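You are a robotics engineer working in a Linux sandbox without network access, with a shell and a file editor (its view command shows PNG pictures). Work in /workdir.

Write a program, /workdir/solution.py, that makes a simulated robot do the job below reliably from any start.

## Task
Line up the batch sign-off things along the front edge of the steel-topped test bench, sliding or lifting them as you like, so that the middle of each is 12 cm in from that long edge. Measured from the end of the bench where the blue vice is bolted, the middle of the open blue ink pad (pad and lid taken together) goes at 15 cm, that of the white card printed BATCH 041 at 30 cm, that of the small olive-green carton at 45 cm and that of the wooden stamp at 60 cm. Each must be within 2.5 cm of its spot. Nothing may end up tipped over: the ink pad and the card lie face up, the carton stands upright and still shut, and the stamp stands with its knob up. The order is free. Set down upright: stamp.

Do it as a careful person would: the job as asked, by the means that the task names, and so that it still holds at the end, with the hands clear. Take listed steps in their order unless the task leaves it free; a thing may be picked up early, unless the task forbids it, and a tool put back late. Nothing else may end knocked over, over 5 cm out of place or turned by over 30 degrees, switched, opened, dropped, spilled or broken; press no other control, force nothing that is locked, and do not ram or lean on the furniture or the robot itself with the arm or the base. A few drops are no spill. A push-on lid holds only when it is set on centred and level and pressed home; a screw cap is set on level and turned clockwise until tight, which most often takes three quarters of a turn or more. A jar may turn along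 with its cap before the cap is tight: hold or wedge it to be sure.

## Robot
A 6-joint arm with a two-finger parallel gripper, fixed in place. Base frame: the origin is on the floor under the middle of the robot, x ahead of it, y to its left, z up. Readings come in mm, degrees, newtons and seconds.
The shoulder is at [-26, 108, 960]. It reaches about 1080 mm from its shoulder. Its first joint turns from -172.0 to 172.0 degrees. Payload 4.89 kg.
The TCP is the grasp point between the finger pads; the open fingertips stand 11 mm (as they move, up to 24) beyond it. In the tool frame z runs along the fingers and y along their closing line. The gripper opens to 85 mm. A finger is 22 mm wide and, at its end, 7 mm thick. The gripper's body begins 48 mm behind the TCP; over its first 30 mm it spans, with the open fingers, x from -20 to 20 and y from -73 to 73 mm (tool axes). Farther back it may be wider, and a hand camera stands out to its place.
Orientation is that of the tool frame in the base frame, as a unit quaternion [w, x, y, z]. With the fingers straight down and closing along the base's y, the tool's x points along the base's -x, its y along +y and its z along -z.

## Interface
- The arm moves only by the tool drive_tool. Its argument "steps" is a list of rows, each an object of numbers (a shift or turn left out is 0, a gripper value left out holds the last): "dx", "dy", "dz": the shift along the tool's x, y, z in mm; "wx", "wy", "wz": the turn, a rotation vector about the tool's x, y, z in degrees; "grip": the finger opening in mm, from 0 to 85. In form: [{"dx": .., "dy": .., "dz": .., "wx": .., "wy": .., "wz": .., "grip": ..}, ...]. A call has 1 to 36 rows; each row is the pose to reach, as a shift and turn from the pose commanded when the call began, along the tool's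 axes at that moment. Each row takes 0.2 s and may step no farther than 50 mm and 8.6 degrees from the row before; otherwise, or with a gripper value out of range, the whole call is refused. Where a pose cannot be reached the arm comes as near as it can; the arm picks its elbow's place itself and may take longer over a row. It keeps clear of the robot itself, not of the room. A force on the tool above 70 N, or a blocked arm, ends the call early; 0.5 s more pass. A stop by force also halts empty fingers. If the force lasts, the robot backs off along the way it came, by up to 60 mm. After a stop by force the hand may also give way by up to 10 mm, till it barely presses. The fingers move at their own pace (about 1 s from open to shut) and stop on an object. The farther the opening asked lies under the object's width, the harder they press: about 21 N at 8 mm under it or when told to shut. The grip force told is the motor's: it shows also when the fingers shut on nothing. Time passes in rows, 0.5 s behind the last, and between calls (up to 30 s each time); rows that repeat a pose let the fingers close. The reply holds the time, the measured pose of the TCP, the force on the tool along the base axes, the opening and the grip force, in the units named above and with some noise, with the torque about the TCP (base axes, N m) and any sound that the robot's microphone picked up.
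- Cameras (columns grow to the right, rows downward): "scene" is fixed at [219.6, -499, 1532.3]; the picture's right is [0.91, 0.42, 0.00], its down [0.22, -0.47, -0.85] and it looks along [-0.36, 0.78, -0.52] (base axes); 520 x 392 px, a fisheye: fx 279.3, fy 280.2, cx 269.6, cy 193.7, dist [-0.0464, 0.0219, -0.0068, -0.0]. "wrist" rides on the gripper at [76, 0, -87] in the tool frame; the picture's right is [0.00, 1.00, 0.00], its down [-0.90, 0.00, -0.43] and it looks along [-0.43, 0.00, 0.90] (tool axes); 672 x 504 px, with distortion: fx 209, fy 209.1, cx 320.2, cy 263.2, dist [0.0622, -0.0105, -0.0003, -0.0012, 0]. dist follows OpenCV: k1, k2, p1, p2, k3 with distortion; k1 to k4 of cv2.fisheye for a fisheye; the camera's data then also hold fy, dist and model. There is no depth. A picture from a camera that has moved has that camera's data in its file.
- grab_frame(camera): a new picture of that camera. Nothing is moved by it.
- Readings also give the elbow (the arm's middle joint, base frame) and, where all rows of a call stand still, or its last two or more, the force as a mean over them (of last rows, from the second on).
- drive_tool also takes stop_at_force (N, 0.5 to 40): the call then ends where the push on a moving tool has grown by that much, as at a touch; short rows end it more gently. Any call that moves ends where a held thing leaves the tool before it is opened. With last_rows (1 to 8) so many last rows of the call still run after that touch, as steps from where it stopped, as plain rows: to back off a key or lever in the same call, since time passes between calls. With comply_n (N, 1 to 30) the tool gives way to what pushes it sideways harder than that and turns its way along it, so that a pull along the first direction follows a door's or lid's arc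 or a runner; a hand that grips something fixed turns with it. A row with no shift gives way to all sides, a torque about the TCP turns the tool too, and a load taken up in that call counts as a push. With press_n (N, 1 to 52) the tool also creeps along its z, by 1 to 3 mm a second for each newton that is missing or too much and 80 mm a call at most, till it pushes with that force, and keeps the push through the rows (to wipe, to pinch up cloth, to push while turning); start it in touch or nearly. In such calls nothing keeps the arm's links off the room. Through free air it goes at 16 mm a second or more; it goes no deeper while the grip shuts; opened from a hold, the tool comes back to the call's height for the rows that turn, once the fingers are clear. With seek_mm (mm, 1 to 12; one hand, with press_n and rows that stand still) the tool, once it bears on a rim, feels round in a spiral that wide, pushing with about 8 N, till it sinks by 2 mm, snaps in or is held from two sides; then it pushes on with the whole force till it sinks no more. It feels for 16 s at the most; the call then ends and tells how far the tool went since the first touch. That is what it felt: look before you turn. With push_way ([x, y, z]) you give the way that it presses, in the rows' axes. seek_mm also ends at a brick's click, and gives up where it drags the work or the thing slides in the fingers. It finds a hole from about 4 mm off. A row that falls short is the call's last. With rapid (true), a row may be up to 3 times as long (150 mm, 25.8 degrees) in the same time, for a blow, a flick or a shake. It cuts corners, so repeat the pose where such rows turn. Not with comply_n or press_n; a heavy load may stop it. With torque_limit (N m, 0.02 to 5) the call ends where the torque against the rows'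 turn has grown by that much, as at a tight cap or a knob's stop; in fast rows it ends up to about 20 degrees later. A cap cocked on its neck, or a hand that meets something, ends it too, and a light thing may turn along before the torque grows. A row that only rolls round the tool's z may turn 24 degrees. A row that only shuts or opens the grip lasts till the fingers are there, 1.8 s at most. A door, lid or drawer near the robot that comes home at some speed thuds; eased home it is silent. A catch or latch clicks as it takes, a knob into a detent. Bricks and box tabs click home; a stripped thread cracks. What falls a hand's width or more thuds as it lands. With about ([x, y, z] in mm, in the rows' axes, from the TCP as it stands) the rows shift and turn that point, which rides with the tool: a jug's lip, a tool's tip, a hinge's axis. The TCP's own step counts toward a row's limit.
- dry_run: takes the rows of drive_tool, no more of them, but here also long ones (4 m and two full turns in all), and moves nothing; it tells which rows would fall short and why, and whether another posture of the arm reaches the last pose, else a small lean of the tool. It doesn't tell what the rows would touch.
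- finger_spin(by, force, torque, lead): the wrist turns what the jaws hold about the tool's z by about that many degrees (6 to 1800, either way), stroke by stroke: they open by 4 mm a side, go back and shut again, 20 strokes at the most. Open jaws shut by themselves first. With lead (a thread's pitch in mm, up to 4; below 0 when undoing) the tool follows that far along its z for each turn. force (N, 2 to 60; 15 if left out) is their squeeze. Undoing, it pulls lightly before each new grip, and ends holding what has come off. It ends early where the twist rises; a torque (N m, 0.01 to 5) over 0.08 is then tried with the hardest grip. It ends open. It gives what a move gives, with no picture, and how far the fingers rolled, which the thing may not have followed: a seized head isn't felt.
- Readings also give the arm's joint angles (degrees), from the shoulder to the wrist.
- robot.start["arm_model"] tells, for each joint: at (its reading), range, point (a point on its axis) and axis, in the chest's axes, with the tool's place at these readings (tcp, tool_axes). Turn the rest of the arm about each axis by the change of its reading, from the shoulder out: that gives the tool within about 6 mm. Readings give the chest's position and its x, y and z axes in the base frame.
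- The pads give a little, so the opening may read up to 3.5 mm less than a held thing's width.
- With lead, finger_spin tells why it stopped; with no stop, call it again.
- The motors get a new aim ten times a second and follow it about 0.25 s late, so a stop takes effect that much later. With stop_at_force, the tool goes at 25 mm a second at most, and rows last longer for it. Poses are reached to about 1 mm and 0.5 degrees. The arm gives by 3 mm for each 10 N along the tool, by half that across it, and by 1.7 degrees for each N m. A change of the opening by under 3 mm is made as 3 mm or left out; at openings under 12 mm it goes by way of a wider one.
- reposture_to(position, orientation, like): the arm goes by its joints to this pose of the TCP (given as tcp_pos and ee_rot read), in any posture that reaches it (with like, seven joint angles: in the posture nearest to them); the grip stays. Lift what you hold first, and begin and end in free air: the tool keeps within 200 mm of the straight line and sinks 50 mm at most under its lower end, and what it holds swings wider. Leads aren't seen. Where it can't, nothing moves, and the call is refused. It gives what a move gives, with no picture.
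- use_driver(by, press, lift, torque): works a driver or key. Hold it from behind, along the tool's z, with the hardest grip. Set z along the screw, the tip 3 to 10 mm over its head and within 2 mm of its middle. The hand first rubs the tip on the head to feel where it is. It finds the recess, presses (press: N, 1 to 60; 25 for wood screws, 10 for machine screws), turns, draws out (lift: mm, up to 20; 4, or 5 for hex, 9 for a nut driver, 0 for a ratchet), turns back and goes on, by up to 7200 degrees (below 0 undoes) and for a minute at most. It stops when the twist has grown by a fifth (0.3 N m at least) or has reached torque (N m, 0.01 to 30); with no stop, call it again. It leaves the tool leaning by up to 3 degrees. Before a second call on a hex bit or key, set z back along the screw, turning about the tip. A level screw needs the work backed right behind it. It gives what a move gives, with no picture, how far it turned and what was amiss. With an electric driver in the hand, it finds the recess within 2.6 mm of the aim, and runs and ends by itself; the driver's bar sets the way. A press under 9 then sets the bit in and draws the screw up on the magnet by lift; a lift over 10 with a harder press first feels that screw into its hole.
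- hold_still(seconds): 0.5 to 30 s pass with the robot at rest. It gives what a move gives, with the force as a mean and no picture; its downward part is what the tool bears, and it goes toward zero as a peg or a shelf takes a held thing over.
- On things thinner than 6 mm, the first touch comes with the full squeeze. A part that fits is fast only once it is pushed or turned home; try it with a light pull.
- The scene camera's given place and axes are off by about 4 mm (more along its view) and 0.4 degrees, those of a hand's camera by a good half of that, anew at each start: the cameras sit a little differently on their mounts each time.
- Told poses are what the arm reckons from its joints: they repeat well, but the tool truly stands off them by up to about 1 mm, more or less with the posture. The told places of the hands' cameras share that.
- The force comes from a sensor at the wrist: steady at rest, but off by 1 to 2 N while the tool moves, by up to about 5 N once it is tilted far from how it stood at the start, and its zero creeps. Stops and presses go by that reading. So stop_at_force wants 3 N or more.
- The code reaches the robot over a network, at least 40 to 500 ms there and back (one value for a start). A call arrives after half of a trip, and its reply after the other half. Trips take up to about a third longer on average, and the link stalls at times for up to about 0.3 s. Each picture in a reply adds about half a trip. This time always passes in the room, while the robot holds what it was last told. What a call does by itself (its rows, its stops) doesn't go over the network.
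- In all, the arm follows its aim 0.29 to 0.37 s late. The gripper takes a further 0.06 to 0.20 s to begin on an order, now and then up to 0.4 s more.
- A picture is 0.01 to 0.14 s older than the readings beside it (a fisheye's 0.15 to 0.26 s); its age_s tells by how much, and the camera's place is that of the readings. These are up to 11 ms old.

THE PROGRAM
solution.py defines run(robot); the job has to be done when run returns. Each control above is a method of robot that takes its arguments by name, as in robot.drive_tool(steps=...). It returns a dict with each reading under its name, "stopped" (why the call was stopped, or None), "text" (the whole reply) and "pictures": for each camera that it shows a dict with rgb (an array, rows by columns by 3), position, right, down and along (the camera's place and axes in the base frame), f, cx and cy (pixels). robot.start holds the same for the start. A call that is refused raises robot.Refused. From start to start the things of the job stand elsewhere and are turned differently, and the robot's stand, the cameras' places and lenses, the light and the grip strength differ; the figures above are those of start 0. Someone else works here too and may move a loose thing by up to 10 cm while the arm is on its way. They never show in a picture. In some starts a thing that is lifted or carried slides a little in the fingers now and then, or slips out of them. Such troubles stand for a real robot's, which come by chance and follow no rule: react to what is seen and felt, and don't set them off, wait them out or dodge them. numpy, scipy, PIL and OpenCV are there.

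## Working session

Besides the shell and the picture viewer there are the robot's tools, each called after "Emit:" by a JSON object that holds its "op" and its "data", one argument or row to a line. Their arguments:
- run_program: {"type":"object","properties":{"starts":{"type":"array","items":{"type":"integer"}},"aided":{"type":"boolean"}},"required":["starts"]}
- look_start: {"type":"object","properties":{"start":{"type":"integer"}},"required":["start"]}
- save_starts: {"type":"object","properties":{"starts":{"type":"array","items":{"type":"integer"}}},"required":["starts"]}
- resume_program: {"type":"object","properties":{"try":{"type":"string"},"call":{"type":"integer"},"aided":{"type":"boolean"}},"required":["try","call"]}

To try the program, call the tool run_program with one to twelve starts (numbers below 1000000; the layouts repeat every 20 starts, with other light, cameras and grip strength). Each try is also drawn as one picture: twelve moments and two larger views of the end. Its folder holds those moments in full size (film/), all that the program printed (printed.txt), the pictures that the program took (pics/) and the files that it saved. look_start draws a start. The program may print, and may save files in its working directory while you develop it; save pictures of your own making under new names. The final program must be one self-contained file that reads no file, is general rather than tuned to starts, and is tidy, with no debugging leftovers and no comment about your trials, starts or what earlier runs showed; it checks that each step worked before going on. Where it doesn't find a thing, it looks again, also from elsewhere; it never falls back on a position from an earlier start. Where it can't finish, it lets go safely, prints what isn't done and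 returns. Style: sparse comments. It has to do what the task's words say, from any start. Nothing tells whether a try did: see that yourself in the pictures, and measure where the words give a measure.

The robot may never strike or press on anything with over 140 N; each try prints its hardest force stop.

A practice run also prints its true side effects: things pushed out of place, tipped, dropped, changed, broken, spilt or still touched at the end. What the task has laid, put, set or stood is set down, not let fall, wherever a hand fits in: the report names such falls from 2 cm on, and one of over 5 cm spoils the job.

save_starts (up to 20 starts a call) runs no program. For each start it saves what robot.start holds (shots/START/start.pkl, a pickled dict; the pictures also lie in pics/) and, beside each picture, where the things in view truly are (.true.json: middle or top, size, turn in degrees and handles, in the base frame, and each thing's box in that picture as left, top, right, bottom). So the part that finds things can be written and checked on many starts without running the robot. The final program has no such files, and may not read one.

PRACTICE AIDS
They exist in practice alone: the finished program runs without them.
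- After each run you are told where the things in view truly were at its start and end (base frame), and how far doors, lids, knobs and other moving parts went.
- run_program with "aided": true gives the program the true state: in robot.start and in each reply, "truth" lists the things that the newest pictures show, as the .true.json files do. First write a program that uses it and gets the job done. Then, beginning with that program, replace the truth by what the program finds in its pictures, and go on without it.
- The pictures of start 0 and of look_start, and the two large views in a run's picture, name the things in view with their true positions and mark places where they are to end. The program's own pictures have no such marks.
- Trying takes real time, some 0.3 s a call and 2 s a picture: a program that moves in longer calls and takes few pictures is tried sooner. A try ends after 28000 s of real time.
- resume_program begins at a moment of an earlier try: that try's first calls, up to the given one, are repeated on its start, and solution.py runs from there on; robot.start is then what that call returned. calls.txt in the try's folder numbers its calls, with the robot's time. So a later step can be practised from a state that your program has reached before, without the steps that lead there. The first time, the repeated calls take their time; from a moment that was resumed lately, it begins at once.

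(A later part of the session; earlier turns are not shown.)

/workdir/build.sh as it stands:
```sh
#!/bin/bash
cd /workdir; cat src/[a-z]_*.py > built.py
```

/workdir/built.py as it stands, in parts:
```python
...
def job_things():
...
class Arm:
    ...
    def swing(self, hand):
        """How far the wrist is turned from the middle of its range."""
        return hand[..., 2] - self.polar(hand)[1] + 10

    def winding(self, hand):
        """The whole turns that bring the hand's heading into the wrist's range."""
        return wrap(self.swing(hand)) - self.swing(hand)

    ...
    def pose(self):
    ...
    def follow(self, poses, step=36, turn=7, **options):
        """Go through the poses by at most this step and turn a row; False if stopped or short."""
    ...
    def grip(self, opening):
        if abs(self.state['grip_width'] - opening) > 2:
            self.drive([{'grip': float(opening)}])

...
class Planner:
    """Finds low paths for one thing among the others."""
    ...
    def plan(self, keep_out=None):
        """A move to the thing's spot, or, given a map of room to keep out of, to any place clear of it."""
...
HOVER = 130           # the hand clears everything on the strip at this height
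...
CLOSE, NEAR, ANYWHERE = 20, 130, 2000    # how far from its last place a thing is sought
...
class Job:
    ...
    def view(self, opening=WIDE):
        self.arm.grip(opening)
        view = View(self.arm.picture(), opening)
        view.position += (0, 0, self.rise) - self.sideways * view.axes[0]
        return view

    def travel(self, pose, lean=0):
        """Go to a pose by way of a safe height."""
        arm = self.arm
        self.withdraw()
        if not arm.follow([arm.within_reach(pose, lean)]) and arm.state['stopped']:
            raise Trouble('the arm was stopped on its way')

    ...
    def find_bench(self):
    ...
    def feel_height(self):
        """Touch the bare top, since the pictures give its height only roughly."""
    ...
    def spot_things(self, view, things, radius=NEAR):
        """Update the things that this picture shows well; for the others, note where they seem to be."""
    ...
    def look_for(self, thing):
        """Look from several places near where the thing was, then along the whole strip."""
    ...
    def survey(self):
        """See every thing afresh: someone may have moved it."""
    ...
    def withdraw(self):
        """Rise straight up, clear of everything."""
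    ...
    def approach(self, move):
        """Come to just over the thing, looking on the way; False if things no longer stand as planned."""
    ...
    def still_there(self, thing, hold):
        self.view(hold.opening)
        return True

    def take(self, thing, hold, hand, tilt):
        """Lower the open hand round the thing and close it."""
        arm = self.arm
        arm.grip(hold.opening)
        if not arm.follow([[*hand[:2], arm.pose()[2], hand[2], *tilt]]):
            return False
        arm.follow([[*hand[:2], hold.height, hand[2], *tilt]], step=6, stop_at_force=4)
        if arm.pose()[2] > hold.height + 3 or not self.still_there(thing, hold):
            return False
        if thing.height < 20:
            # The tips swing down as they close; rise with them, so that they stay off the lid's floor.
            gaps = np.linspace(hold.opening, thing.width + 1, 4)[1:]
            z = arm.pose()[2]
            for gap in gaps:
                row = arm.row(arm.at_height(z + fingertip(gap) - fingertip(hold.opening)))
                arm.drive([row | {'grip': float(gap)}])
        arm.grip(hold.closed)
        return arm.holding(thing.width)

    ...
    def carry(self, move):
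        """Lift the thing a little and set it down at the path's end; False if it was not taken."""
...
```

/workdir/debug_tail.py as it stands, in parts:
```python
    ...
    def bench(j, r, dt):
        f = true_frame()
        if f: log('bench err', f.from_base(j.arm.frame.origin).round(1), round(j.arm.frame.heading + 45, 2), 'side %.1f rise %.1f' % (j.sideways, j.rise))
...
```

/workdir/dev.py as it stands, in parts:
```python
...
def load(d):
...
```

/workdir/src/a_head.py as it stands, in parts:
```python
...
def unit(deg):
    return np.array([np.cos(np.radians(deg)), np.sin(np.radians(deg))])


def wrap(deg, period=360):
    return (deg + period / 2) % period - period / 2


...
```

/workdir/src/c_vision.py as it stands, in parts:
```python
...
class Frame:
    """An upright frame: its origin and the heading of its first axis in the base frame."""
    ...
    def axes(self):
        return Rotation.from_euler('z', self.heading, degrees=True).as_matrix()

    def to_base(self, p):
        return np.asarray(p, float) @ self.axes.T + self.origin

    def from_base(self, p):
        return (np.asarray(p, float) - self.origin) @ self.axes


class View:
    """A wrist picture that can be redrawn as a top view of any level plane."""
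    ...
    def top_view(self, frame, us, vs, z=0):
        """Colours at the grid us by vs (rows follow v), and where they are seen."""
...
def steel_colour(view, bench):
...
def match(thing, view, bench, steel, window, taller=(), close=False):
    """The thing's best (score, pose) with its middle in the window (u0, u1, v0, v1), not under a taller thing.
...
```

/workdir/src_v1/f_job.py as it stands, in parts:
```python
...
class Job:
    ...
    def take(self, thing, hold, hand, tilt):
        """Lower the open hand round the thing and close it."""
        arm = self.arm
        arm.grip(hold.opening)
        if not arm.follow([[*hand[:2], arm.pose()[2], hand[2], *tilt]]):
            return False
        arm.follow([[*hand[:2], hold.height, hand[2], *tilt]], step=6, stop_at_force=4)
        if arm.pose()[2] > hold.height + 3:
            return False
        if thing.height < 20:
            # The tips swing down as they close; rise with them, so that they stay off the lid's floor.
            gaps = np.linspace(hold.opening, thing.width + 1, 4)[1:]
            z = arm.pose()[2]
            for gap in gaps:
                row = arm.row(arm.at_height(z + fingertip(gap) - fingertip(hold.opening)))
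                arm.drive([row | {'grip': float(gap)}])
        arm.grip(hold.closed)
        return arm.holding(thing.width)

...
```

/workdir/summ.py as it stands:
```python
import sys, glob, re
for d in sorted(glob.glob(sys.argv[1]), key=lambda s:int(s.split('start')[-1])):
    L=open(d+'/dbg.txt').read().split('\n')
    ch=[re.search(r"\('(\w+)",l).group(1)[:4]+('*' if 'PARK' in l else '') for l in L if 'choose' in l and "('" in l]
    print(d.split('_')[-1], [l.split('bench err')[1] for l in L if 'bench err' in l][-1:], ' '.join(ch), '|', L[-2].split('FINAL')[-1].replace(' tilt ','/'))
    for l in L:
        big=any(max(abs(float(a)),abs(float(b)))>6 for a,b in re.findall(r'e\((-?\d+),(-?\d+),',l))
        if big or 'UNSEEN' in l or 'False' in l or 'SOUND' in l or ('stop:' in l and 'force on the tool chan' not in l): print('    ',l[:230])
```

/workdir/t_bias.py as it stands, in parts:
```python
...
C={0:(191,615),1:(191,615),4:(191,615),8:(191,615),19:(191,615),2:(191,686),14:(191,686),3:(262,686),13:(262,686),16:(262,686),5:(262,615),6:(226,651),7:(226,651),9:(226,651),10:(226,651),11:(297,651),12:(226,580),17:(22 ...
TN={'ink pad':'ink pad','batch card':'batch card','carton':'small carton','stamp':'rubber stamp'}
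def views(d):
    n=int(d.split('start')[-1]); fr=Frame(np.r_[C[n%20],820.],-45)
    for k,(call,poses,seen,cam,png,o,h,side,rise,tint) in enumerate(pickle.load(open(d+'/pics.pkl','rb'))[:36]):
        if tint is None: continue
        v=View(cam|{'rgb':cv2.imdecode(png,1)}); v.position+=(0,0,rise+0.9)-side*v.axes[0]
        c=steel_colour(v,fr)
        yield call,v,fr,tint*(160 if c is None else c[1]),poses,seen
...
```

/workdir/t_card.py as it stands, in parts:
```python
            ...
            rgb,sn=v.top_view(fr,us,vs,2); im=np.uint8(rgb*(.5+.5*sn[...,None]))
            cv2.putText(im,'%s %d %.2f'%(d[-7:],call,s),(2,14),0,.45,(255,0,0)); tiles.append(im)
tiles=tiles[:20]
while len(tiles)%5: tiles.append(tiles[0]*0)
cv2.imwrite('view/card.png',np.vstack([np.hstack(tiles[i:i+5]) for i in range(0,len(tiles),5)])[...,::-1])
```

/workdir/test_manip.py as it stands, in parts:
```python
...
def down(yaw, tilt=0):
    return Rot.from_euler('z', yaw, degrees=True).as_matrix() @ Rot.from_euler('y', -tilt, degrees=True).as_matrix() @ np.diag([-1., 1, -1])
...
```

```bash
cd /workdir && python3 summ.py 'runs/016_*' | sed 's/ink pad.*| carton[^|]*|//' | grep -v "survey" | cut -c1-170; grep -h "TRUE stamp.*  *8[89]\. .* -> " runs/016_*/dbg.txt | grep -v -E "\-> .* (8[89]|9[01])\. +-?[0-9]+\.\]" | cut -c1-120
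cat > t_last.py <<'E'
from t_bias import *
import collections
tiles=[]
for d in sorted(sum((glob.glob(g) for g in sys.argv[1].split(',')),[])):
    n=int(d.split('start')[-1])
    calls={int(l.split()[0]) for l in open(d+'/states.txt') if 'chan' in l or 'force on the tool' in l}
    row=collections.defaultdict(list)
    for call,poses,seen,cam,png,o,h,side,rise,tint in pickle.load(open(d+'/pics.pkl','rb')):
        if tint is None: continue
        fr=Frame(o,h); tf=Frame(np.r_[C[n%20],820.],-45)
        v=View(cam|{'rgb':cv2.imdecode(png,1)},cam['opening']); v.position+=(0,0,rise)-side*v.axes[0]
        eye=fr.from_base(v.position)
        if not (eye[2]<122 or (cam['opening']<80 and eye[2]<160)): continue
        c=steel_colour(v,fr); steel=tint*(160 if c is None else c[1])
        tcp=fr.from_base(v.position+v.axes.T@np.array([0,31,111.]))
        T=job_things(); t=min(T[:4],key=lambda t:np.hypot(*(poses[t.name][:2]-tcp[:2])))
        p=poses[t.name]
        if p[3]>45: t=T[4]
        p=np.r_[fr.from_base(tf.to_base([*p[:2],0]))[:2],p[2]]
        s,q=match(t,v,fr,steel,np.repeat(p[:2],2)+(-20,20,-20,20),close=True)
        wrong=[]
        for a in range(0,360,60):
            w=p[:2]+55*unit(a); s2,q2=match(t,v,fr,steel,np.repeat(w,2)+(-20,20,-20,20),close=True)
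            if q2 is not None and np.hypot(*(q2[:2]-w))<12 and abs(wrap(q2[2]-p[2],t.period))<12: wrong.append(s2)
        row[t.name[:3]+'F'*t.fallen].append('%.2f'%s+('' if q is None else '/%.0f'%np.hypot(*(q[:2]-p[:2])))+(' W%.2f'%max(wrong) if wrong else ''))
        if t.name in('batch card','ink pad'):
            us=np.arange(-100,100,1)+p[0]; vs=np.arange(100,-100,-1)+p[1]
            rgb,sn=v.top_view(fr,us,vs,t.looks[0][1]); im=np.uint8(rgb*(.5+.5*sn[...,None]))
            cv2.putText(im,'%s %d %.2f'%(d[-7:],call,s),(2,14),0,.45,(255,0,0)); tiles.append(im)
    print(d[-7:],dict(row))
tiles=tiles[:30]
while len(tiles)%6: tiles.append(tiles[0]*0)
cv2.imwrite('view/card.png',np.vstack([np.hstack(tiles[i:i+6]) for i in range(0,len(tiles),6)])[...,::-1])
E
python3 t_last.py 'runs/016_*'
```

```text
start3 [' [ 2.4 -4.2 -0.8] -0.08 side -0.3 rise -0.6'] ink batc cart stam stam stam |   stamp 6/0 | stamp 60/0 pics 43 cpu 18
start9 [' [ 2.5 -1.9 -1.3] -0.04 side -0.1 rise 1.3'] batc* ink batc cart stam stam stam |   stamp 4/0 | stamp 61/0 pics 48 cpu 20
start11 [' [ 3.2 -6.4 -0.9] -0.02 side -2.1 rise -0.2'] batc* cart* ink batc cart stam stam stam |   stamp 9/0 | stamp 57/0 pics 57 cpu 24
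start12 [' [ 2.5 -3.  -1.2] -0.01 side -1.8 rise -1.9'] batc* ink batc cart stam stam stam stam stam |   stamp 6/0 | stamp 60/0 pics 57 cpu 22
     140  332.9 approach False stamp [598 170 238] e(-2,-0,-1)
start15 [' [ 3.4 -3.9 -1.4] -0.04 side 0.1 rise 3.2'] ink batc cart stam stam stam |   stamp 8/0 | stamp 58/0 pics 42 cpu 18
start18 [' [ 3.6 -0.5 -0.9] -0.02 side 1.0 rise 5.5'] ink ink batc cart cart stam stam stam stam |   stamp 2/0 | stamp 63/0 pics 54 cpu 21
      37   79.1 approach False ink pad [624  85 116] e(0,0,-0)
start24 [' [ 3.5 -1.2 -1. ] -0.03 side 0.6 rise 4.0'] batc* ink batc cart stam stam stam |   stamp 3/0 | stamp 62/0 pics 47 cpu 20
start26 [' [ 3.2 -5.3 -1.3] -0.1 side -1.8 rise -4.4'] batc* ink ink batc cart stam stam stam |   stamp 9/0 | stamp 56/0 pics 54 cpu 21
      65  145.9     stop: stopped in row 5: the held thing left the too [752.5, 247.7, 852.1] [-0.2, -1.6, 2.4] 63.2
175  412.5   TRUE stamp [ 665.   87. -123.   89.   -1.] -> [ 704.   64. -121.    2.    8.]
173  418.9   TRUE stamp [ 663.   91. -121.   89.   -1.] -> [ 701.   69. -122.    1.    9.]
123  270.2   TRUE stamp [ 662.   91. -122.   89.   -1.] -> [ 699.   66. -123.    2.    9.]
128  257.7   TRUE stamp [840. 110. -50.  89.  11.] -> [ 662.   96. -122.   85.    6.]
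146  298.3   TRUE stamp [ 662.   96. -122.   89.   -1.] -> [ 700.   75. -120.    2.    9.]
139  360.1   TRUE stamp [ 660.   95. -120.   89.   -1.] -> [ 699.   72. -120.    1.    8.]
164  363.3   TRUE stamp [ 662.   89. -121.   89.   -1.] -> [ 698.   69. -121.    1.   12.]
124  262.3   TRUE stamp [ 662.   89. -121.   89.   -1.] -> [ 699.   66. -122.    1.   11.]
123  285.5   TRUE stamp [847. 141. -50.  89.  -1.] -> [848. 142. -50.  84.   5.]
142  334.8   TRUE stamp [ 666.   91. -120.   89.   -1.] -> [ 706.   69. -119.    0.    8.]
start11 {'bat': ['0.69/1', '0.64/1'], 'car': ['0.63/13', '0.63/13'], 'ink': ['0.83/1'], 'staF': ['0.75/1', '0.86/4'], 'sta': ['0.73/0']}
start12 {'bat': ['0.83/1', '0.72/2'], 'ink': ['0.93/1'], 'car': ['0.56/15'], 'staF': ['0.76/3', '0.67/3', '0.84/1'], 'sta': ['0.75/2']}
start15 {'ink': ['0.91/1'], 'bat': ['0.81/2'], 'car': ['0.00'], 'staF': ['0.80/3', '0.89/4'], 'sta': ['0.75/1']}
start18 {'ink': ['0.88/2'], 'bat': ['0.71/2'], 'car': ['0.58/3', '0.54/11'], 'staF': ['0.79/2', '0.84/5'], 'sta': ['0.72/2', '0.66/1']}
start24 {'bat': ['0.64/2', '0.58/9'], 'ink': ['0.84/2'], 'car': ['0.66/1'], 'staF': ['0.78/4', '0.84/3'], 'sta': ['0.73/1']}
start26 {'bat': ['0.76/1', '0.76/2'], 'ink': ['0.89/2', '0.89/3'], 'car': ['0.65/16'], 'staF': ['0.79/5', '0.86/1'], 'sta': ['0.71/2']}
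_start3 {'ink': ['0.88/1'], 'bat': ['0.77/1'], 'car': ['0.59/13'], 'staF': ['0.80/4', '0.86/1'], 'sta': ['0.72/0']}
_start9 {'bat': ['0.71/2', '0.62/1'], 'ink': ['0.92/0'], 'car': ['0.00'], 'staF': ['0.76/3', '0.83/1'], 'sta': ['0.73/2']}
```

View /workdir/view/card.png

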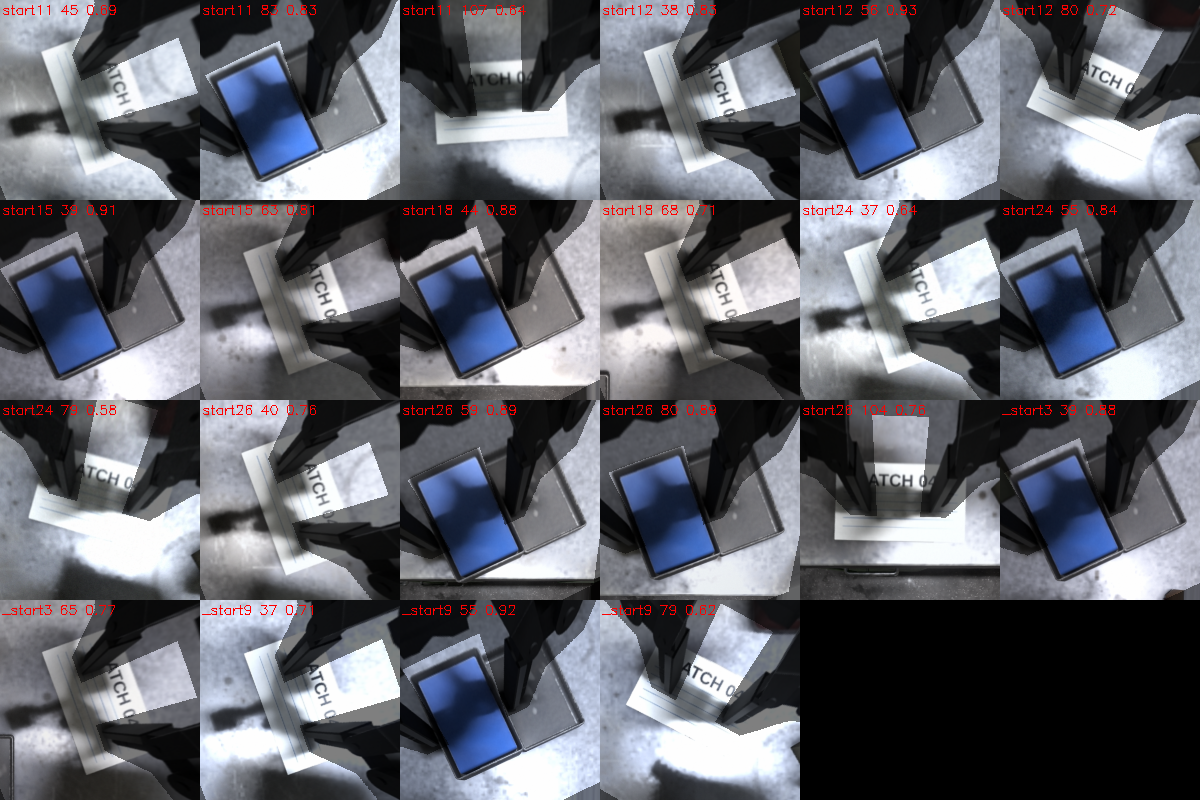

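```bash
cd /workdir && python3 - <<'E'
p='src/f_job.py'
s=open(p).read()
s=s.replace("""        self.view(hold.opening)
        return True
""","""        \"\"\"A last look at a flat thing, with the fingers down. If glare keeps spoiling it, earlier looks count.\"\"\"
        before, thing.seen = thing.pose, False
        self.spot_things(self.view(hold.opening), [thing], CLOSE)
        return np.hypot(*(thing.pose - before)[:2]) < 15 and (thing.seen or len(thing.missed) > 1)
""")
s=s.replace("""        if arm.pose()[2] > hold.height + 3 or not self.still_there(thing, hold):
            return False
        if thing.height < 20:
""","""        if arm.pose()[2] > hold.height + 3:
            return False
        if thing.height < 20:
            if not self.still_there(thing, hold):
                return False
""")
open(p,'w').write(s)
E
cat > tip2_tail.py <<'E'

# practice only: after the job the stamp is knocked over, and the job is done again
_line = Job.line_up
def twice(self):
    _line(self)
    arm = self.arm; stamp = self.things[3]
    k = int(round(self.bench.origin[0] + self.bench.origin[1])) // 35 % 4
    p = stamp.pose
    a = TIP.get(int(round(self.bench.origin[0] / 35.4)), 90)
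    d = unit(a)
    hand = np.r_[p[:2] - 42 * d, a]
    if abs(wrap(arm.swing(hand))) > 90: hand[2] += 180
    hand[2] += arm.winding(hand)
    self.travel([*hand[:2], HOVER, hand[2]])
    arm.grip(0)
    arm.follow([[*hand[:2], 78, hand[2]]], step=10)
    arm.follow([[*(hand[:2] + (70 if a % 180 else 95) * d), 70 if a % 180 else 55, hand[2]]], step=25)
    self.withdraw()
    self.find_bench = self.feel_height = lambda: None
    _line(self)
TIP = {5: 270, 4: 0}
Job.line_up = twice
E
./build.sh; cat built.py tip2_tail.py debug_tail.py > solution.py
```

```text
(no output)
```

Emit:
{"op": "run_program", "data": {
  "starts": [31,35,22,38,33],
  "aided": true
}}

```text
start 31: the program ran to its end; ended at 512 s after 202 calls; force stops 0; side effects: none; picture: runs/017_start31/film.png
truly, at the start (base frame, mm): ink pad middle [855.0, 235.0, 828.0], turned -110.0 degrees; front of the test bench top [990.0, 141.0, 820.0], turned -135.0 degrees; batch card middle [630.0, 455.0, 821.0], turned -115.0 degrees; small carton middle [719.0, 350.0, 861.0], turned -105.0 degrees; rubber stamp middle [906.0, 78.0, 859.0], turned -95.0 degrees; small carton flap middle [719.0, 351.0, 904.0], turned to -0.0 degrees (shut 0.0, open 100.0)
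truly, at the end (base frame, mm): ink pad middle [490.0, 625.0, 828.0], turned -135.0 degrees; front of the test bench top [990.0, 141.0, 820.0], turned -135.0 degrees; batch card middle [595.0, 519.0, 821.0], turned -135.0 degrees; small carton middle [700.0, 412.0, 861.0], turned -135.0 degrees; vice crank middle [590.0, 788.0, 914.0], turned to 0.0 degrees (shut 0.0, open 2520.0); vice jaw middle [679.0, 877.0, 874.0], slid to 0.0 (shut 0.0, open 28.0); small carton flap middle [701.0, 413.0, 904.0], turned to -0.0 degrees (shut 0.0, open 100.0); bench scale middle [817.0, 767.0, 829.0], turned -45.0 degrees; rejected valve middle [870.0, 566.0, 831.0], turned -37.0 degrees; reject tray middle [880.0, 569.0, 840.0], turned -135.0 degrees
truly, parts that move: small carton flap turns from 0 (shut) to 100 (open) degrees: -0 at the start, -0 to -0 on the way, -0 at the end; vice crank turns from 0 (shut) to 2520 (open) degrees: 0 at the start, 0 to 0 on the way, 0 at the end; bench scale tare button slides from 0 (shut) to 2 (open) mm: -0 at the start, -0 to -0 on the way, -0 at the end; vice jaw slides from 0 (shut) to 28 (open) mm: 0 at the start, 0 to 0 on the way, 0 at the end; tally button slides from 0 (shut) to 4 (open) mm: -0 at the start, -0 to -0 on the way, -0 at the end; tally zero button slides from 0 (shut) to 4 (open) mm: -0 at the start, -0 to -0 on the way, -0 at the end; top bench drawer slides from 0 (shut) to 380 (open) mm: 0 at the start, 0 to 0 on the way, 0 at the end
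The ink pad is in place, 1 mm from its spot.
The batch card is in place, 1 mm from its spot.
The carton is in place, 1 mm from its spot.
The stamp is in place, 3 mm from its spot.

start 35: the program ran to its end; ended at 271 s after 129 calls; force stops 0; side effects: none; picture: runs/017_start35/film.png
truly, at the start (base frame, mm): ink pad middle [721.0, 297.0, 828.0], turned -110.0 degrees; front of the test bench top [849.0, 141.0, 820.0], turned -135.0 degrees; batch card middle [566.0, 588.0, 821.0], turned -115.0 degrees; small carton middle [636.0, 483.0, 861.0], turned -105.0 degrees; rubber stamp middle [805.0, 155.0, 859.0], turned -95.0 degrees; small carton flap middle [636.0, 483.0, 904.0], turned to -0.0 degrees (shut 0.0, open 100.0)
truly, at the end (base frame, mm): ink pad middle [347.0, 623.0, 828.0], turned -136.0 degrees; batch card middle [456.0, 521.0, 821.0], turned -136.0 degrees; small carton middle [559.0, 413.0, 861.0], turned -135.0 degrees; vice crank middle [449.0, 788.0, 914.0], turned to 0.0 degrees (shut 0.0, open 2520.0); vice jaw middle [538.0, 877.0, 874.0], slid to 0.0 (shut 0.0, open 28.0); small carton flap middle [559.0, 413.0, 904.0], turned to -0.0 degrees (shut 0.0, open 100.0); bench scale middle [675.0, 767.0, 829.0], turned -45.0 degrees; rejected valve middle [729.0, 566.0, 831.0], turned -37.0 degrees; reject tray middle [739.0, 569.0, 840.0], turned -135.0 degrees
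truly, parts that move: small carton flap turns from 0 (shut) to 100 (open) degrees: -0 at the start, -0 to -0 on the way, -0 at the end; bench scale tare button slides from 0 (shut) to 2 (open) mm: -0 at the start, -0 to -0 on the way, -0 at the end; vice crank turns from 0 (shut) to 2520 (open) degrees: 0 at the start, 0 to 0 on the way, 0 at the end; vice jaw slides from 0 (shut) to 28 (open) mm: 0 at the start, 0 to 0 on the way, 0 at the end; tally button slides from 0 (shut) to 4 (open) mm: -0 at the start, -0 to -0 on the way, -0 at the end; tally zero button slides from 0 (shut) to 4 (open) mm: -0 at the start, -0 to -0 on the way, -0 at the end; gauge lifting knob slides from 0 (shut) to 40 (open) mm: -0 at the start, -0 to -0 on the way, -0 at the end
The ink pad is in place, 1 mm from its spot.
The batch card is in place, 5 mm from its spot.
The carton is in place, 1 mm from its spot.
The stamp is in place, 1 mm from its spot.

start 22: the program ran to its end; ended at 443 s after 184 calls; force stops 0; side effects: none; picture: runs/017_start22/film.png
truly, at the start (base frame, mm): ink pad middle [756.0, 333.0, 828.0], turned -110.0 degrees; front of the test bench top [884.0, 177.0, 820.0], turned -135.0 degrees; batch card middle [571.0, 612.0, 821.0], turned -115.0 degrees; small carton middle [684.0, 502.0, 861.0], turned -105.0 degrees; rubber stamp middle [776.0, 134.0, 859.0], turned -95.0 degrees
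truly, at the end (base frame, mm): ink pad middle [382.0, 659.0, 828.0], turned -136.0 degrees; batch card middle [490.0, 555.0, 821.0], turned -135.0 degrees; small carton middle [593.0, 446.0, 861.0], turned -135.0 degrees; rubber stamp middle [701.0, 339.0, 859.0], turned -46.0 degrees; vice crank middle [484.0, 824.0, 914.0], turned to 0.0 degrees (shut 0.0, open 2520.0); vice jaw middle [573.0, 913.0, 874.0], slid to 0.0 (shut 0.0, open 28.0); small carton flap middle [594.0, 447.0, 904.0], turned to -0.0 degrees (shut 0.0, open 100.0); bench scale middle [710.0, 803.0, 829.0], turned -45.0 degrees; rejected valve middle [764.0, 601.0, 831.0], turned -37.0 degrees; reject tray middle [774.0, 605.0, 840.0], turned -135.0 degrees; top bench drawer middle [557.0, 641.0, 615.0], slid to 0.0 (shut 0.0, open 380.0)
truly, parts that move: small carton flap turns from 0 (shut) to 100 (open) degrees: -0 at the start, -0 to -0 on the way, -0 at the end; bench scale tare button slides from 0 (shut) to 2 (open) mm: -0 at the start, -0 to -0 on the way, -0 at the end; vice crank turns from 0 (shut) to 2520 (open) degrees: 0 at the start, 0 to 0 on the way, 0 at the end; vice jaw slides from 0 (shut) to 28 (open) mm: 0 at the start, 0 to 0 on the way, 0 at the end; tally button slides from 0 (shut) to 4 (open) mm: -0 at the start, -0 to -0 on the way, -0 at the end; tally zero button slides from 0 (shut) to 4 (open) mm: -0 at the start, -0 to -0 on the way, -0 at the end; top bench drawer slides from 0 (shut) to 380 (open) mm: 0 at the start, 0 to 0 on the way, 0 at the end
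The ink pad is in place, 1 mm from its spot.
The batch card is in place, 2 mm from its spot.
The carton is in place, 1 mm from its spot.
The stamp is in place, 2 mm from its spot.

start 38: the program ran to its end; ended at 351 s after 163 calls; force stops 0; side effects: none; picture: runs/017_start38/film.png
truly, at the start (base frame, mm): ink pad middle [810.0, 378.0, 828.0], turned -110.0 degrees; front of the test bench top [919.0, 212.0, 820.0], turned -135.0 degrees; batch card middle [621.0, 666.0, 821.0], turned -115.0 degrees; small carton middle [701.0, 504.0, 861.0], turned -105.0 degrees; rubber stamp middle [844.0, 209.0, 859.0], turned -95.0 degrees; small carton flap middle [701.0, 504.0, 904.0], turned to -0.0 degrees (shut 0.0, open 100.0)
truly, at the end (base frame, mm): ink pad middle [418.0, 695.0, 828.0], turned -135.0 degrees; front of the test bench top [919.0, 212.0, 820.0], turned -135.0 degrees; batch card middle [525.0, 595.0, 821.0], turned -135.0 degrees; small carton middle [628.0, 486.0, 861.0], turned -135.0 degrees; rubber stamp middle [736.0, 379.0, 859.0], turned -47.0 degrees; vice crank middle [520.0, 859.0, 914.0], turned to 0.0 degrees (shut 0.0, open 2520.0); vice jaw middle [608.0, 948.0, 874.0], slid to 0.0 (shut 0.0, open 28.0); small carton flap middle [628.0, 486.0, 904.0], turned to -0.0 degrees (shut 0.0, open 100.0); bench scale middle [746.0, 838.0, 829.0], turned -45.0 degrees; rejected valve middle [799.0, 636.0, 831.0], turned -37.0 degrees; reject tray middle [810.0, 640.0, 840.0], turned -135.0 degrees; top bench drawer middle [592.0, 676.0, 615.0], slid to 0.0 (shut 0.0, open 380.0)
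truly, parts that move: small carton flap turns from 0 (shut) to 100 (open) degrees: -0 at the start, -0 to -0 on the way, -0 at the end; bench scale tare button slides from 0 (shut) to 2 (open) mm: -0 at the start, -0 to -0 on the way, -0 at the end; vice crank turns from 0 (shut) to 2520 (open) degrees: 0 at the start, 0 to 0 on the way, 0 at the end; vice jaw slides from 0 (shut) to 28 (open) mm: 0 at the start, 0 to 0 on the way, 0 at the end; tally button slides from 0 (shut) to 4 (open) mm: -0 at the start, -0 to -0 on the way, -0 at the end; tally zero button slides from 0 (shut) to 4 (open) mm: -0 at the start, -0 to -0 on the way, -0 at the end; top bench drawer slides from 0 (shut) to 380 (open) mm: 0 at the start, 0 to 0 on the way, 0 at the end; middle bench drawer slides from 0 (shut) to 380 (open) mm: 0 at the start, 0 to 0 on the way, 0 at the end
The ink pad is in place, 1 mm from its spot.
The batch card is in place, 8 mm from its spot.
The carton is in place, 4 mm from its spot.
The stamp is in place, 1 mm from its spot.

start 33: the program ran to its end; ended at 345 s after 161 calls; force stops 0; side effects: none; picture: runs/017_start33/film.png
truly, at the start (base frame, mm): ink pad middle [827.0, 332.0, 828.0], turned -110.0 degrees; front of the test bench top [955.0, 177.0, 820.0], turned -135.0 degrees; batch card middle [651.0, 597.0, 821.0], turned -115.0 degrees; small carton middle [758.0, 502.0, 861.0], turned -105.0 degrees; rubber stamp middle [862.0, 176.0, 859.0], turned -95.0 degrees; vice crank middle [555.0, 824.0, 914.0], turned to 0.0 degrees (shut 0.0, open 2520.0); small carton flap middle [758.0, 503.0, 904.0], turned to -0.0 degrees (shut 0.0, open 100.0)
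truly, at the end (base frame, mm): ink pad middle [453.0, 658.0, 828.0], turned -135.0 degrees; front of the test bench top [955.0, 177.0, 820.0], turned -135.0 degrees; batch card middle [559.0, 556.0, 821.0], turned -135.0 degrees; small carton middle [663.0, 448.0, 861.0], turned -135.0 degrees; rubber stamp middle [771.0, 340.0, 859.0], turned -45.0 degrees; vice crank middle [555.0, 824.0, 914.0], turned to 0.0 degrees (shut 0.0, open 2520.0); vice jaw middle [644.0, 913.0, 874.0], slid to 0.0 (shut 0.0, open 28.0); small carton flap middle [663.0, 448.0, 904.0], turned to -0.0 degrees (shut 0.0, open 100.0); bench scale middle [781.0, 803.0, 829.0], turned -45.0 degrees; rejected valve middle [835.0, 601.0, 831.0], turned -37.0 degrees; reject tray middle [845.0, 605.0, 840.0], turned -135.0 degrees; top bench drawer middle [628.0, 640.0, 615.0], slid to 0.0 (shut 0.0, open 380.0)
truly, parts that move: vice crank turns from 0 (shut) to 2520 (open) degrees: 0 at the start, 0 to 0 on the way, 0 at the end; small carton flap turns from 0 (shut) to 100 (open) degrees: -0 at the start, -0 to -0 on the way, -0 at the end; bench scale tare button slides from 0 (shut) to 2 (open) mm: -0 at the start, -0 to -0 on the way, -0 at the end; vice jaw slides from 0 (shut) to 28 (open) mm: 0 at the start, 0 to 0 on the way, 0 at the end; tally button slides from 0 (shut) to 4 (open) mm: -0 at the start, -0 to -0 on the way, -0 at the end; tally zero button slides from 0 (shut) to 4 (open) mm: -0 at the start, -0 to -0 on the way, -0 at the end; top bench drawer slides from 0 (shut) to 380 (open) mm: 0 at the start, 0 to 0 on the way, 0 at the end; top left parts drawer slides from 0 (shut) to 110 (open) mm: 0 at the start, 0 to 0 on the way, 0 at the end
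The ink pad is in place, 2 mm from its spot.
The batch card is in place, 4 mm from its spot.
The carton is in place, 2 mm from its spot.
The stamp is in place, 3 mm from its spot.
```

```bash
cd /workdir && python3 summ.py 'runs/017_*' | sed 's/ink pad.*| carton[^|]*|//' | grep -v "survey" | cut -c1-170; for s in 31 35 22; do grep -h "TRUE stamp" runs/017_start$s/dbg.txt | tail -9 | cut -c1-120; echo; done; awk '$1>=95' runs/017_start35/dbg.txt | sed 's/ink pad.*| carton[^|]*|//' | cut -c1-150
```

```text
start22 [' [ 3.7 -4.5 -1.7] -0.05 side -1.8 rise -1.2'] ink batc batc cart stam stam stam stam |   stamp 8/0 | stamp 58/0 pics 49 cpu 25
start31 [' [ 3.7 -2.7 -1.3] -0.01 side -1.3 rise 0.4'] batc* cart* ink batc cart stam stam stam stam |   stamp 7/0 | stamp 58/0 pics 52 cpu 30
start33 [' [ 2.5 -5.4 -0.9] 0.0 side -1.0 rise -1.8'] ink batc cart stam stam stam stam |   stamp 7/0 | stamp 59/0 pics 41 cpu 21
start35 [' [ 3.8 -3.  -1.2] -0.11 side 0.0 rise -3.3'] ink batc cart stam stam |   stamp 5/0 | stamp 60/0 pics 34 cpu 18
start38 [' [ 2.8 -1.8 -1. ] -0.01 side -2.0 rise 2.2'] ink batc cart stam stam stam stam |   stamp 3/0 | stamp 62/0 pics 42 cpu 23
143  365.5   TRUE stamp [600. 118.  -1.   0.   0.] -> [601. 171.  -1.  89.  -1.]
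158  401.5   TRUE stamp [601. 171.   0.  89.  -1.] -> [600. 170.  -1.  89.  10.]
159  406.1   TRUE stamp [600. 170.  -1.  89.  10.] -> [665.  91.  60.  89.  12.]
160  408.6   TRUE stamp [665.  91.  60.  89.  12.] -> [665.  91.  60.  89.  -1.]
176  450.0   TRUE stamp [665.  91.  60.  89.  -1.] -> [629. 110.  60.   1.  12.]
177  452.6   TRUE stamp [629. 110.  60.   1.  12.] -> [629. 110.  60.   1.   0.]
193  488.3   TRUE stamp [629. 111.  60.   0.   0.] -> [629. 111.  59.   0.  11.]
194  492.9   TRUE stamp [629. 111.  59.   0.  11.] -> [606. 117.   1.   0.  12.]
195  495.3   TRUE stamp [606. 117.   1.   0.  12.] -> [606. 117.   1.   0.   0.]

 92  191.3   TRUE stamp [810. 110. -50.   0.   0.] -> [809. 109. -50.   1.  11.]
 93  195.6   TRUE stamp [809. 109. -50.   1.  11.] -> [602. 116.   1.   1.  11.]
 94  197.7   TRUE stamp [602. 116.   1.   1.  11.] -> [603. 117.   1.   1.   0.]
105  222.2   TRUE stamp [602. 116.   1.   0.   0.] -> [682. 117.   3.   0.   0.]
120  252.3   TRUE stamp [682. 115.   3.   1.   0.] -> [682. 115.   3.   1.  12.]
121  254.8   TRUE stamp [682. 115.   3.   1.  12.] -> [604. 116.   0.   1.  11.]
122  257.0   TRUE stamp [604. 116.   0.   1.  11.] -> [605. 117.   0.   1.   0.]

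121  291.7   TRUE stamp [602. 117.  -1.   0.   0.] -> [601.  64.  -1.  89.  -1.]
140  336.0   TRUE stamp [600.  64.  -2.  89.  -1.] -> [600.  64.  -2.  89.  11.]
141  340.3   TRUE stamp [600.  64.  -2.  89.  11.] -> [663.  91.  60.  89.  11.]
142  342.7   TRUE stamp [663.  91.  60.  89.  11.] -> [663.  91.  60.  89.  -1.]
158  383.1   TRUE stamp [663.  91.  60.  89.  -1.] -> [699.  67.  57.   2.   9.]
159  385.4   TRUE stamp [699.  67.  57.   2.   9.] -> [699.  67.  57.   2.   0.]
175  420.7   TRUE stamp [699.  69.  57.   0.   0.] -> [699.  69.  57.   0.  11.]
176  424.9   TRUE stamp [699.  69.  57.   0.  11.] -> [606. 115.  -1.   0.  12.]
177  427.2   TRUE stamp [606. 115.  -1.   0.  12.] -> [606. 115.  -1.   0.   0.]

101  211.5 survey  stamp [600 119   2] e(1,-1,1) | stamp none
101  211.5 choose 0.0s None None
105  222.2   TRUE stamp [602. 116.   1.   0.   0.] -> [682. 117.   3.   0.   0.]
111  235.1 survey  stamp [681 120   5] e(1,-1,2) | stamp none
111  235.1 choose 0.1s ('stamp', 0, 56, [[681, 120, 5], [600, 120, 0]]) None
115  242.4 approach True stamp [679 119   4] e(0,-2,1)
119  250.4 take True 64.5 31.2 36.6 [0.1, 0.0, -0.5]
120  252.3   TRUE stamp [682. 115.   3.   1.   0.] -> [682. 115.   3.   1.  12.]
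121  254.8   TRUE stamp [682. 115.   3.   1.  12.] -> [604. 116.   0.   1.  11.]
122  257.0     stop: stopped in row 8: the force on the tool chang [665.4, 304.6, 883.5] [0.5, 0.1, 1.2] 31.2
122  257.0   TRUE stamp [604. 116.   0.   1.  11.] -> [605. 117.   0.   1.   0.]
122  257.0 set_down dz 0.2 31.2
129  270.6 survey  stamp [601 119   0] e(1,-2,-0) | stamp none
129  270.6 choose 0.0s None None
129  270.6 FINAL  stamp 5 tilt 0 | stamp 60 tilt 0 pics 34 cpu 18
```

```bash
cd /workdir && cat > cart_tail.py <<'E'

def line_up(self):
    self.find_bench()
    self.feel_height()
    self.survey()
    carton = self.things[2]
    rng = np.random.default_rng(3)
    for k in range(16):
        for _ in range(20):
            carton.spot = ((200, 510)[k % 2] + rng.uniform(-20, 20), rng.uniform(70, 230))
            carton.square = rng.choice([0, 30, 90, 120])
            move = Planner(self.arm, carton, self.things, 9).plan()
            if move: break
        if move and self.approach(move):
            self.carry(move)
        self.withdraw()
        carton.seen = False
        self.look_for(carton)
        if not carton.seen: break
Job.line_up = line_up
E
cat built.py cart_tail.py debug_tail.py > solution.py
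```

```text
(no output)
```

Emit:
{"op": "run_program", "data": {
  "starts": [26,21,37,9],
  "aided": true
}}

```text
start 26: the program ran to its end; ended at 236 s after 122 calls; force stops 0; side effects: sill box tipped; o ring tipped; o ring tipped; sill box was dropped, not set down; picture: runs/018_start26/film.png
truly, at the start (base frame, mm): ink pad middle [745.0, 231.0, 828.0], turned -110.0 degrees; front of the test bench top [919.0, 142.0, 820.0], turned -135.0 degrees; batch card middle [587.0, 481.0, 821.0], turned -115.0 degrees; small carton middle [635.0, 345.0, 861.0], turned -105.0 degrees; rubber stamp middle [855.0, 50.0, 859.0], turned -95.0 degrees
truly, at the end (base frame, mm): ink pad middle [745.0, 231.0, 828.0], turned -110.0 degrees; front of the test bench top [919.0, 142.0, 820.0], turned -135.0 degrees; batch card middle [587.0, 481.0, 821.0], turned -115.0 degrees; small carton middle [710.0, 427.0, 845.0], turned 35.0 degrees; rubber stamp middle [855.0, 50.0, 859.0], turned -95.0 degrees; small carton flap middle [673.0, 406.0, 845.0], turned to 0.1 degrees (shut 0.0, open 100.0); dust cap middle [987.0, 396.0, 889.0], turned -135.0 degrees; pass tray middle [901.0, 477.0, 840.0], turned -135.0 degrees; passed valve middle [898.0, 483.0, 831.0], turned -47.0 degrees; passed valve middle [921.0, 467.0, 831.0], turned -46.0 degrees; capped sample valve middle [987.0, 396.0, 862.0], turned -135.0 degrees; passed valve middle [880.0, 504.0, 831.0], turned -53.0 degrees; reject tray middle [810.0, 569.0, 840.0], turned -135.0 degrees; sample valve middle [1018.0, 427.0, 862.0], turned -135.0 degrees; rejected valve middle [799.0, 566.0, 831.0], turned -37.0 degrees; sample valve middle [1052.0, 393.0, 862.0], turned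 -135.0 degrees
truly, parts that move: small carton flap turns from 0 (shut) to 100 (open) degrees: -0 at the start, -0 to 0.1 on the way, 0.1 at the end; vice crank turns from 0 (shut) to 2520 (open) degrees: 0 at the start, 0 to 0 on the way, 0 at the end; bench scale tare button slides from 0 (shut) to 2 (open) mm: -0 at the start, -0 to -0 on the way, -0 at the end; vice jaw slides from 0 (shut) to 28 (open) mm: 0 at the start, 0 to 0 on the way, 0 at the end; top bench drawer slides from 0 (shut) to 380 (open) mm: 0 at the start, 0 to 0 on the way, 0 at the end; tally button slides from 0 (shut) to 4 (open) mm: -0 at the start, -0 to -0 on the way, -0 at the end; tally zero button slides from 0 (shut) to 4 (open) mm: -0 at the start, -0 to -0 on the way, -0 at the end; gauge lifting knob slides from 0 (shut) to 40 (open) mm: -0 at the start, -0 to -0 on the way, -0 at the end
Not done: the ink pad is 514 mm from its spot.
Not done: the batch card is 72 mm from its spot.
Not done: the carton was not seen standing right on the bench.
Not done: the stamp is 283 mm from its spot.

start 21: the program ran to its end; ended at 554 s after 241 calls; force stops 0; side effects: none; picture: runs/018_start21/film.png
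truly, at the start (base frame, mm): ink pad middle [756.0, 262.0, 828.0], turned -110.0 degrees; front of the test bench top [884.0, 106.0, 820.0], turned -135.0 degrees; batch card middle [588.0, 470.0, 821.0], turned -115.0 degrees; small carton middle [672.0, 375.0, 861.0], turned -105.0 degrees; rubber stamp middle [817.0, 84.0, 859.0], turned -95.0 degrees; small carton flap middle [672.0, 375.0, 904.0], turned to -0.0 degrees (shut 0.0, open 100.0)
truly, at the end (base frame, mm): ink pad middle [756.0, 262.0, 828.0], turned -110.0 degrees; front of the test bench top [884.0, 106.0, 820.0], turned -135.0 degrees; batch card middle [588.0, 470.0, 821.0], turned -115.0 degrees; small carton middle [655.0, 365.0, 861.0], turned 45.0 degrees; rubber stamp middle [817.0, 84.0, 859.0], turned -95.0 degrees; small carton flap middle [655.0, 365.0, 904.0], turned to -0.0 degrees (shut 0.0, open 100.0); reject tray middle [774.0, 534.0, 840.0], turned -135.0 degrees; rejected valve middle [764.0, 530.0, 831.0], turned -37.0 degrees; rejected valve middle [751.0, 556.0, 831.0], turned -40.0 degrees; passed valve middle [845.0, 469.0, 831.0], turned -53.0 degrees; pass tray middle [866.0, 442.0, 840.0], turned -135.0 degrees; passed valve middle [863.0, 448.0, 831.0], turned -47.0 degrees; passed valve middle [886.0, 432.0, 831.0], turned -46.0 degrees; bench scale tare button middle [689.0, 632.0, 839.0], slid to -0.0 (shut 0.0, open 2.0); dust cap middle [952.0, 361.0, 889.0], turned -135.0 degrees; capped sample valve middle [952.0, 361.0, 862.0], turned -135.0 degrees
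truly, parts that move: small carton flap turns from 0 (shut) to 100 (open) degrees: -0 at the start, -0 to -0 on the way, -0 at the end; vice crank turns from 0 (shut) to 2520 (open) degrees: 0 at the start, 0 to 0 on the way, 0 at the end; bench scale tare button slides from 0 (shut) to 2 (open) mm: -0 at the start, -0 to -0 on the way, -0 at the end; vice jaw slides from 0 (shut) to 28 (open) mm: 0 at the start, 0 to 0 on the way, 0 at the end; top bench drawer slides from 0 (shut) to 380 (open) mm: 0 at the start, 0 to 0 on the way, 0 at the end; tally button slides from 0 (shut) to 4 (open) mm: -0 at the start, -0 to -0 on the way, -0 at the end
Not done: the ink pad is 496 mm from its spot.
Not done: the batch card is 93 mm from its spot.
The carton is in place, 5 mm from its spot.
Not done: the stamp is 220 mm from its spot.

start 37: the program ran to its end; ended at 386 s after 180 calls; force stops 0; side effects: none; picture: runs/018_start37/film.png
truly, at the start (base frame, mm): ink pad middle [792.0, 226.0, 828.0], turned -110.0 degrees; front of the test bench top [919.0, 71.0, 820.0], turned -135.0 degrees; batch card middle [606.0, 415.0, 821.0], turned -115.0 degrees; small carton middle [729.0, 383.0, 861.0], turned -105.0 degrees; rubber stamp middle [745.0, 91.0, 859.0], turned -95.0 degrees; small carton flap middle [729.0, 383.0, 904.0], turned to -0.0 degrees (shut 0.0, open 100.0)
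truly, at the end (base frame, mm): ink pad middle [792.0, 226.0, 828.0], turned -110.0 degrees; front of the test bench top [919.0, 71.0, 820.0], turned -135.0 degrees; batch card middle [606.0, 415.0, 821.0], turned -115.0 degrees; small carton middle [665.0, 277.0, 861.0], turned -45.0 degrees; rubber stamp middle [745.0, 91.0, 859.0], turned -95.0 degrees; small carton flap middle [665.0, 277.0, 904.0], turned to 0.1 degrees (shut 0.0, open 100.0); reject tray middle [810.0, 499.0, 840.0], turned -135.0 degrees; rejected valve middle [800.0, 495.0, 831.0], turned -37.0 degrees; pass tray middle [902.0, 407.0, 840.0], turned -135.0 degrees; passed valve middle [880.0, 434.0, 831.0], turned -53.0 degrees; passed valve middle [898.0, 412.0, 831.0], turned -47.0 degrees; rejected valve middle [787.0, 521.0, 831.0], turned -40.0 degrees; passed valve middle [921.0, 397.0, 831.0], turned -46.0 degrees; capped sample valve middle [987.0, 325.0, 862.0], turned -135.0 degrees; dust cap middle [1021.0, 291.0, 889.0], turned -135.0 degrees; sample valve middle [1018.0, 356.0, 862.0], turned -135.0 degrees
truly, parts that move: small carton flap turns from 0 (shut) to 100 (open) degrees: -0 at the start, -0 to 0.1 on the way, 0.1 at the end; vice crank turns from 0 (shut) to 2520 (open) degrees: 0 at the start, 0 to 0 on the way, 0 at the end; bench scale tare button slides from 0 (shut) to 2 (open) mm: -0 at the start, -0 to -0 on the way, -0 at the end; vice jaw slides from 0 (shut) to 28 (open) mm: 0 at the start, 0 to 0 on the way, 0 at the end; top bench drawer slides from 0 (shut) to 380 (open) mm: 0 at the start, 0 to 0 on the way, 0 at the end
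Not done: the ink pad is 499 mm from its spot.
Not done: the batch card is 89 mm from its spot.
The carton is in place, 1 mm from its spot.
Not done: the stamp is 147 mm from its spot.

start 9: the program ran to its end; ended at 691 s after 291 calls; force stops 0; side effects: none; picture: runs/018_start9/film.png
truly, at the start (base frame, mm): ink pad middle [792.0, 269.0, 828.0], turned -110.0 degrees; front of the test bench top [919.0, 141.0, 820.0], turned -135.0 degrees; batch card middle [593.0, 550.0, 821.0], turned -115.0 degrees; small carton middle [707.0, 410.0, 861.0], turned -105.0 degrees; rubber stamp middle [873.0, 156.0, 859.0], turned -95.0 degrees; vice crank middle [520.0, 788.0, 914.0], turned to 0.0 degrees (shut 0.0, open 2520.0)
truly, at the end (base frame, mm): ink pad middle [792.0, 269.0, 828.0], turned -110.0 degrees; front of the test bench top [919.0, 141.0, 820.0], turned -135.0 degrees; batch card middle [593.0, 550.0, 821.0], turned -115.0 degrees; small carton middle [695.0, 375.0, 861.0], turned 135.0 degrees; rubber stamp middle [873.0, 156.0, 859.0], turned -95.0 degrees; small carton flap middle [695.0, 375.0, 904.0], turned to -0.0 degrees (shut 0.0, open 100.0); reject tray middle [810.0, 569.0, 840.0], turned -135.0 degrees; rejected valve middle [800.0, 566.0, 831.0], turned -37.0 degrees; pass tray middle [902.0, 477.0, 840.0], turned -135.0 degrees; passed valve middle [880.0, 504.0, 831.0], turned -53.0 degrees; passed valve middle [898.0, 483.0, 831.0], turned -47.0 degrees; rejected valve middle [787.0, 592.0, 831.0], turned -40.0 degrees; passed valve middle [921.0, 467.0, 831.0], turned -46.0 degrees; capped sample valve middle [987.0, 396.0, 862.0], turned -135.0 degrees; dust cap middle [1021.0, 362.0,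 889.0], turned -135.0 degrees; capped sample valve middle [1021.0, 362.0, 862.0], turned -135.0 degrees
truly, parts that move: vice crank turns from 0 (shut) to 2520 (open) degrees: 0 at the start, 0 to 0 on the way, 0 at the end; small carton flap turns from 0 (shut) to 100 (open) degrees: -0 at the start, -0 to -0 on the way, -0 at the end; bench scale tare button slides from 0 (shut) to 2 (open) mm: -0 at the start, -0 to -0 on the way, -0 at the end; vice jaw slides from 0 (shut) to 28 (open) mm: 0 at the start, 0 to 0 on the way, 0 at the end; top bench drawer slides from 0 (shut) to 380 (open) mm: 0 at the start, 0 to 0 on the way, 0 at the end; tally button slides from 0 (shut) to 4 (open) mm: -0 at the start, -0 to -0 on the way, -0 at the end; tally zero button slides from 0 (shut) to 4 (open) mm: -0 at the start, -0 to -0 on the way, -0 at the end; top left parts drawer slides from 0 (shut) to 110 (open) mm: 0 at the start, 0 to 0 on the way, 0 at the end
Not done: the ink pad is 516 mm from its spot.
Not done: the batch card is 75 mm from its spot.
The carton is in place, 1 mm from its spot.
Not done: the stamp is 204 mm from its spot.
```

```bash
cd /workdir && for s in 26 21 37 9; do echo "== $s takes $(grep -c 'take True' runs/018_start$s/dbg.txt) left $(grep -c 'held thing' runs/018_start$s/dbg.txt)"; grep -B3 -A3 -E "held thing|SOUND" runs/018_start$s/dbg.txt | cut -c1-150; done; grep -E "carton|take|set_d|stop" runs/018_start26/dbg.txt | grep -v -E "survey|FINAL" | tail -14 | cut -c1-150; grep -A3 -B3 "held thing" runs/018_start26/states.txt | cut -c1-130
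```

```text
== 26 takes 3 left 0
== 21 takes 13 left 0
== 37 takes 9 left 0
== 9 takes 16 left 0
 48  114.3   TRUE carton [510.  67. -60.   0.  10.] -> [510.  67. -60.   0.   0.]
 48  114.3 set_down dz 2.8 48.0
 49  115.7   TRUE carton [510.  67. -60.   0.   0.] -> [519.  72. -60.   0.   5.]
 50  117.9   TRUE carton [519.  72. -60.   0.   5.] -> [518.  71. -60.   0.   0.]
 60  135.6 approach True carton [515  77 120] e(1,-1,-0)
 64  144.5 take True 65.4 48.4 26.8 [0.0, -0.4, 0.9]
 65  146.6   TRUE carton [519.  72. -60.   0.   0.] -> [519.  72. -60.   0.  12.]
 66  151.6   TRUE carton [519.  72. -60.   0.  12.] -> [528. 223.   0.   0.   9.]
 67  153.6     stop: stopped in row 6: the force on the tool chang [757.7, 435.1, 886.6] [0.5, -0.4, 0.7] 48.0
 67  153.6   TRUE carton [528. 223.   0.   0.   9.] -> [528. 223.   0.   0.   0.]
 67  153.6 set_down dz 2.8 48.0
 68  155.1   TRUE carton [528. 223.   0.   0.   0.] -> [527. 234.   0.   0.   5.]
 69  157.4   TRUE carton [527. 234.   0.   0.   5.] -> [528. 235.   0.   0.  67.]
 70  161.4   TRUE carton [528. 235.   0.   0.  67.] -> [501. 184. 170.  90.   0.]
```

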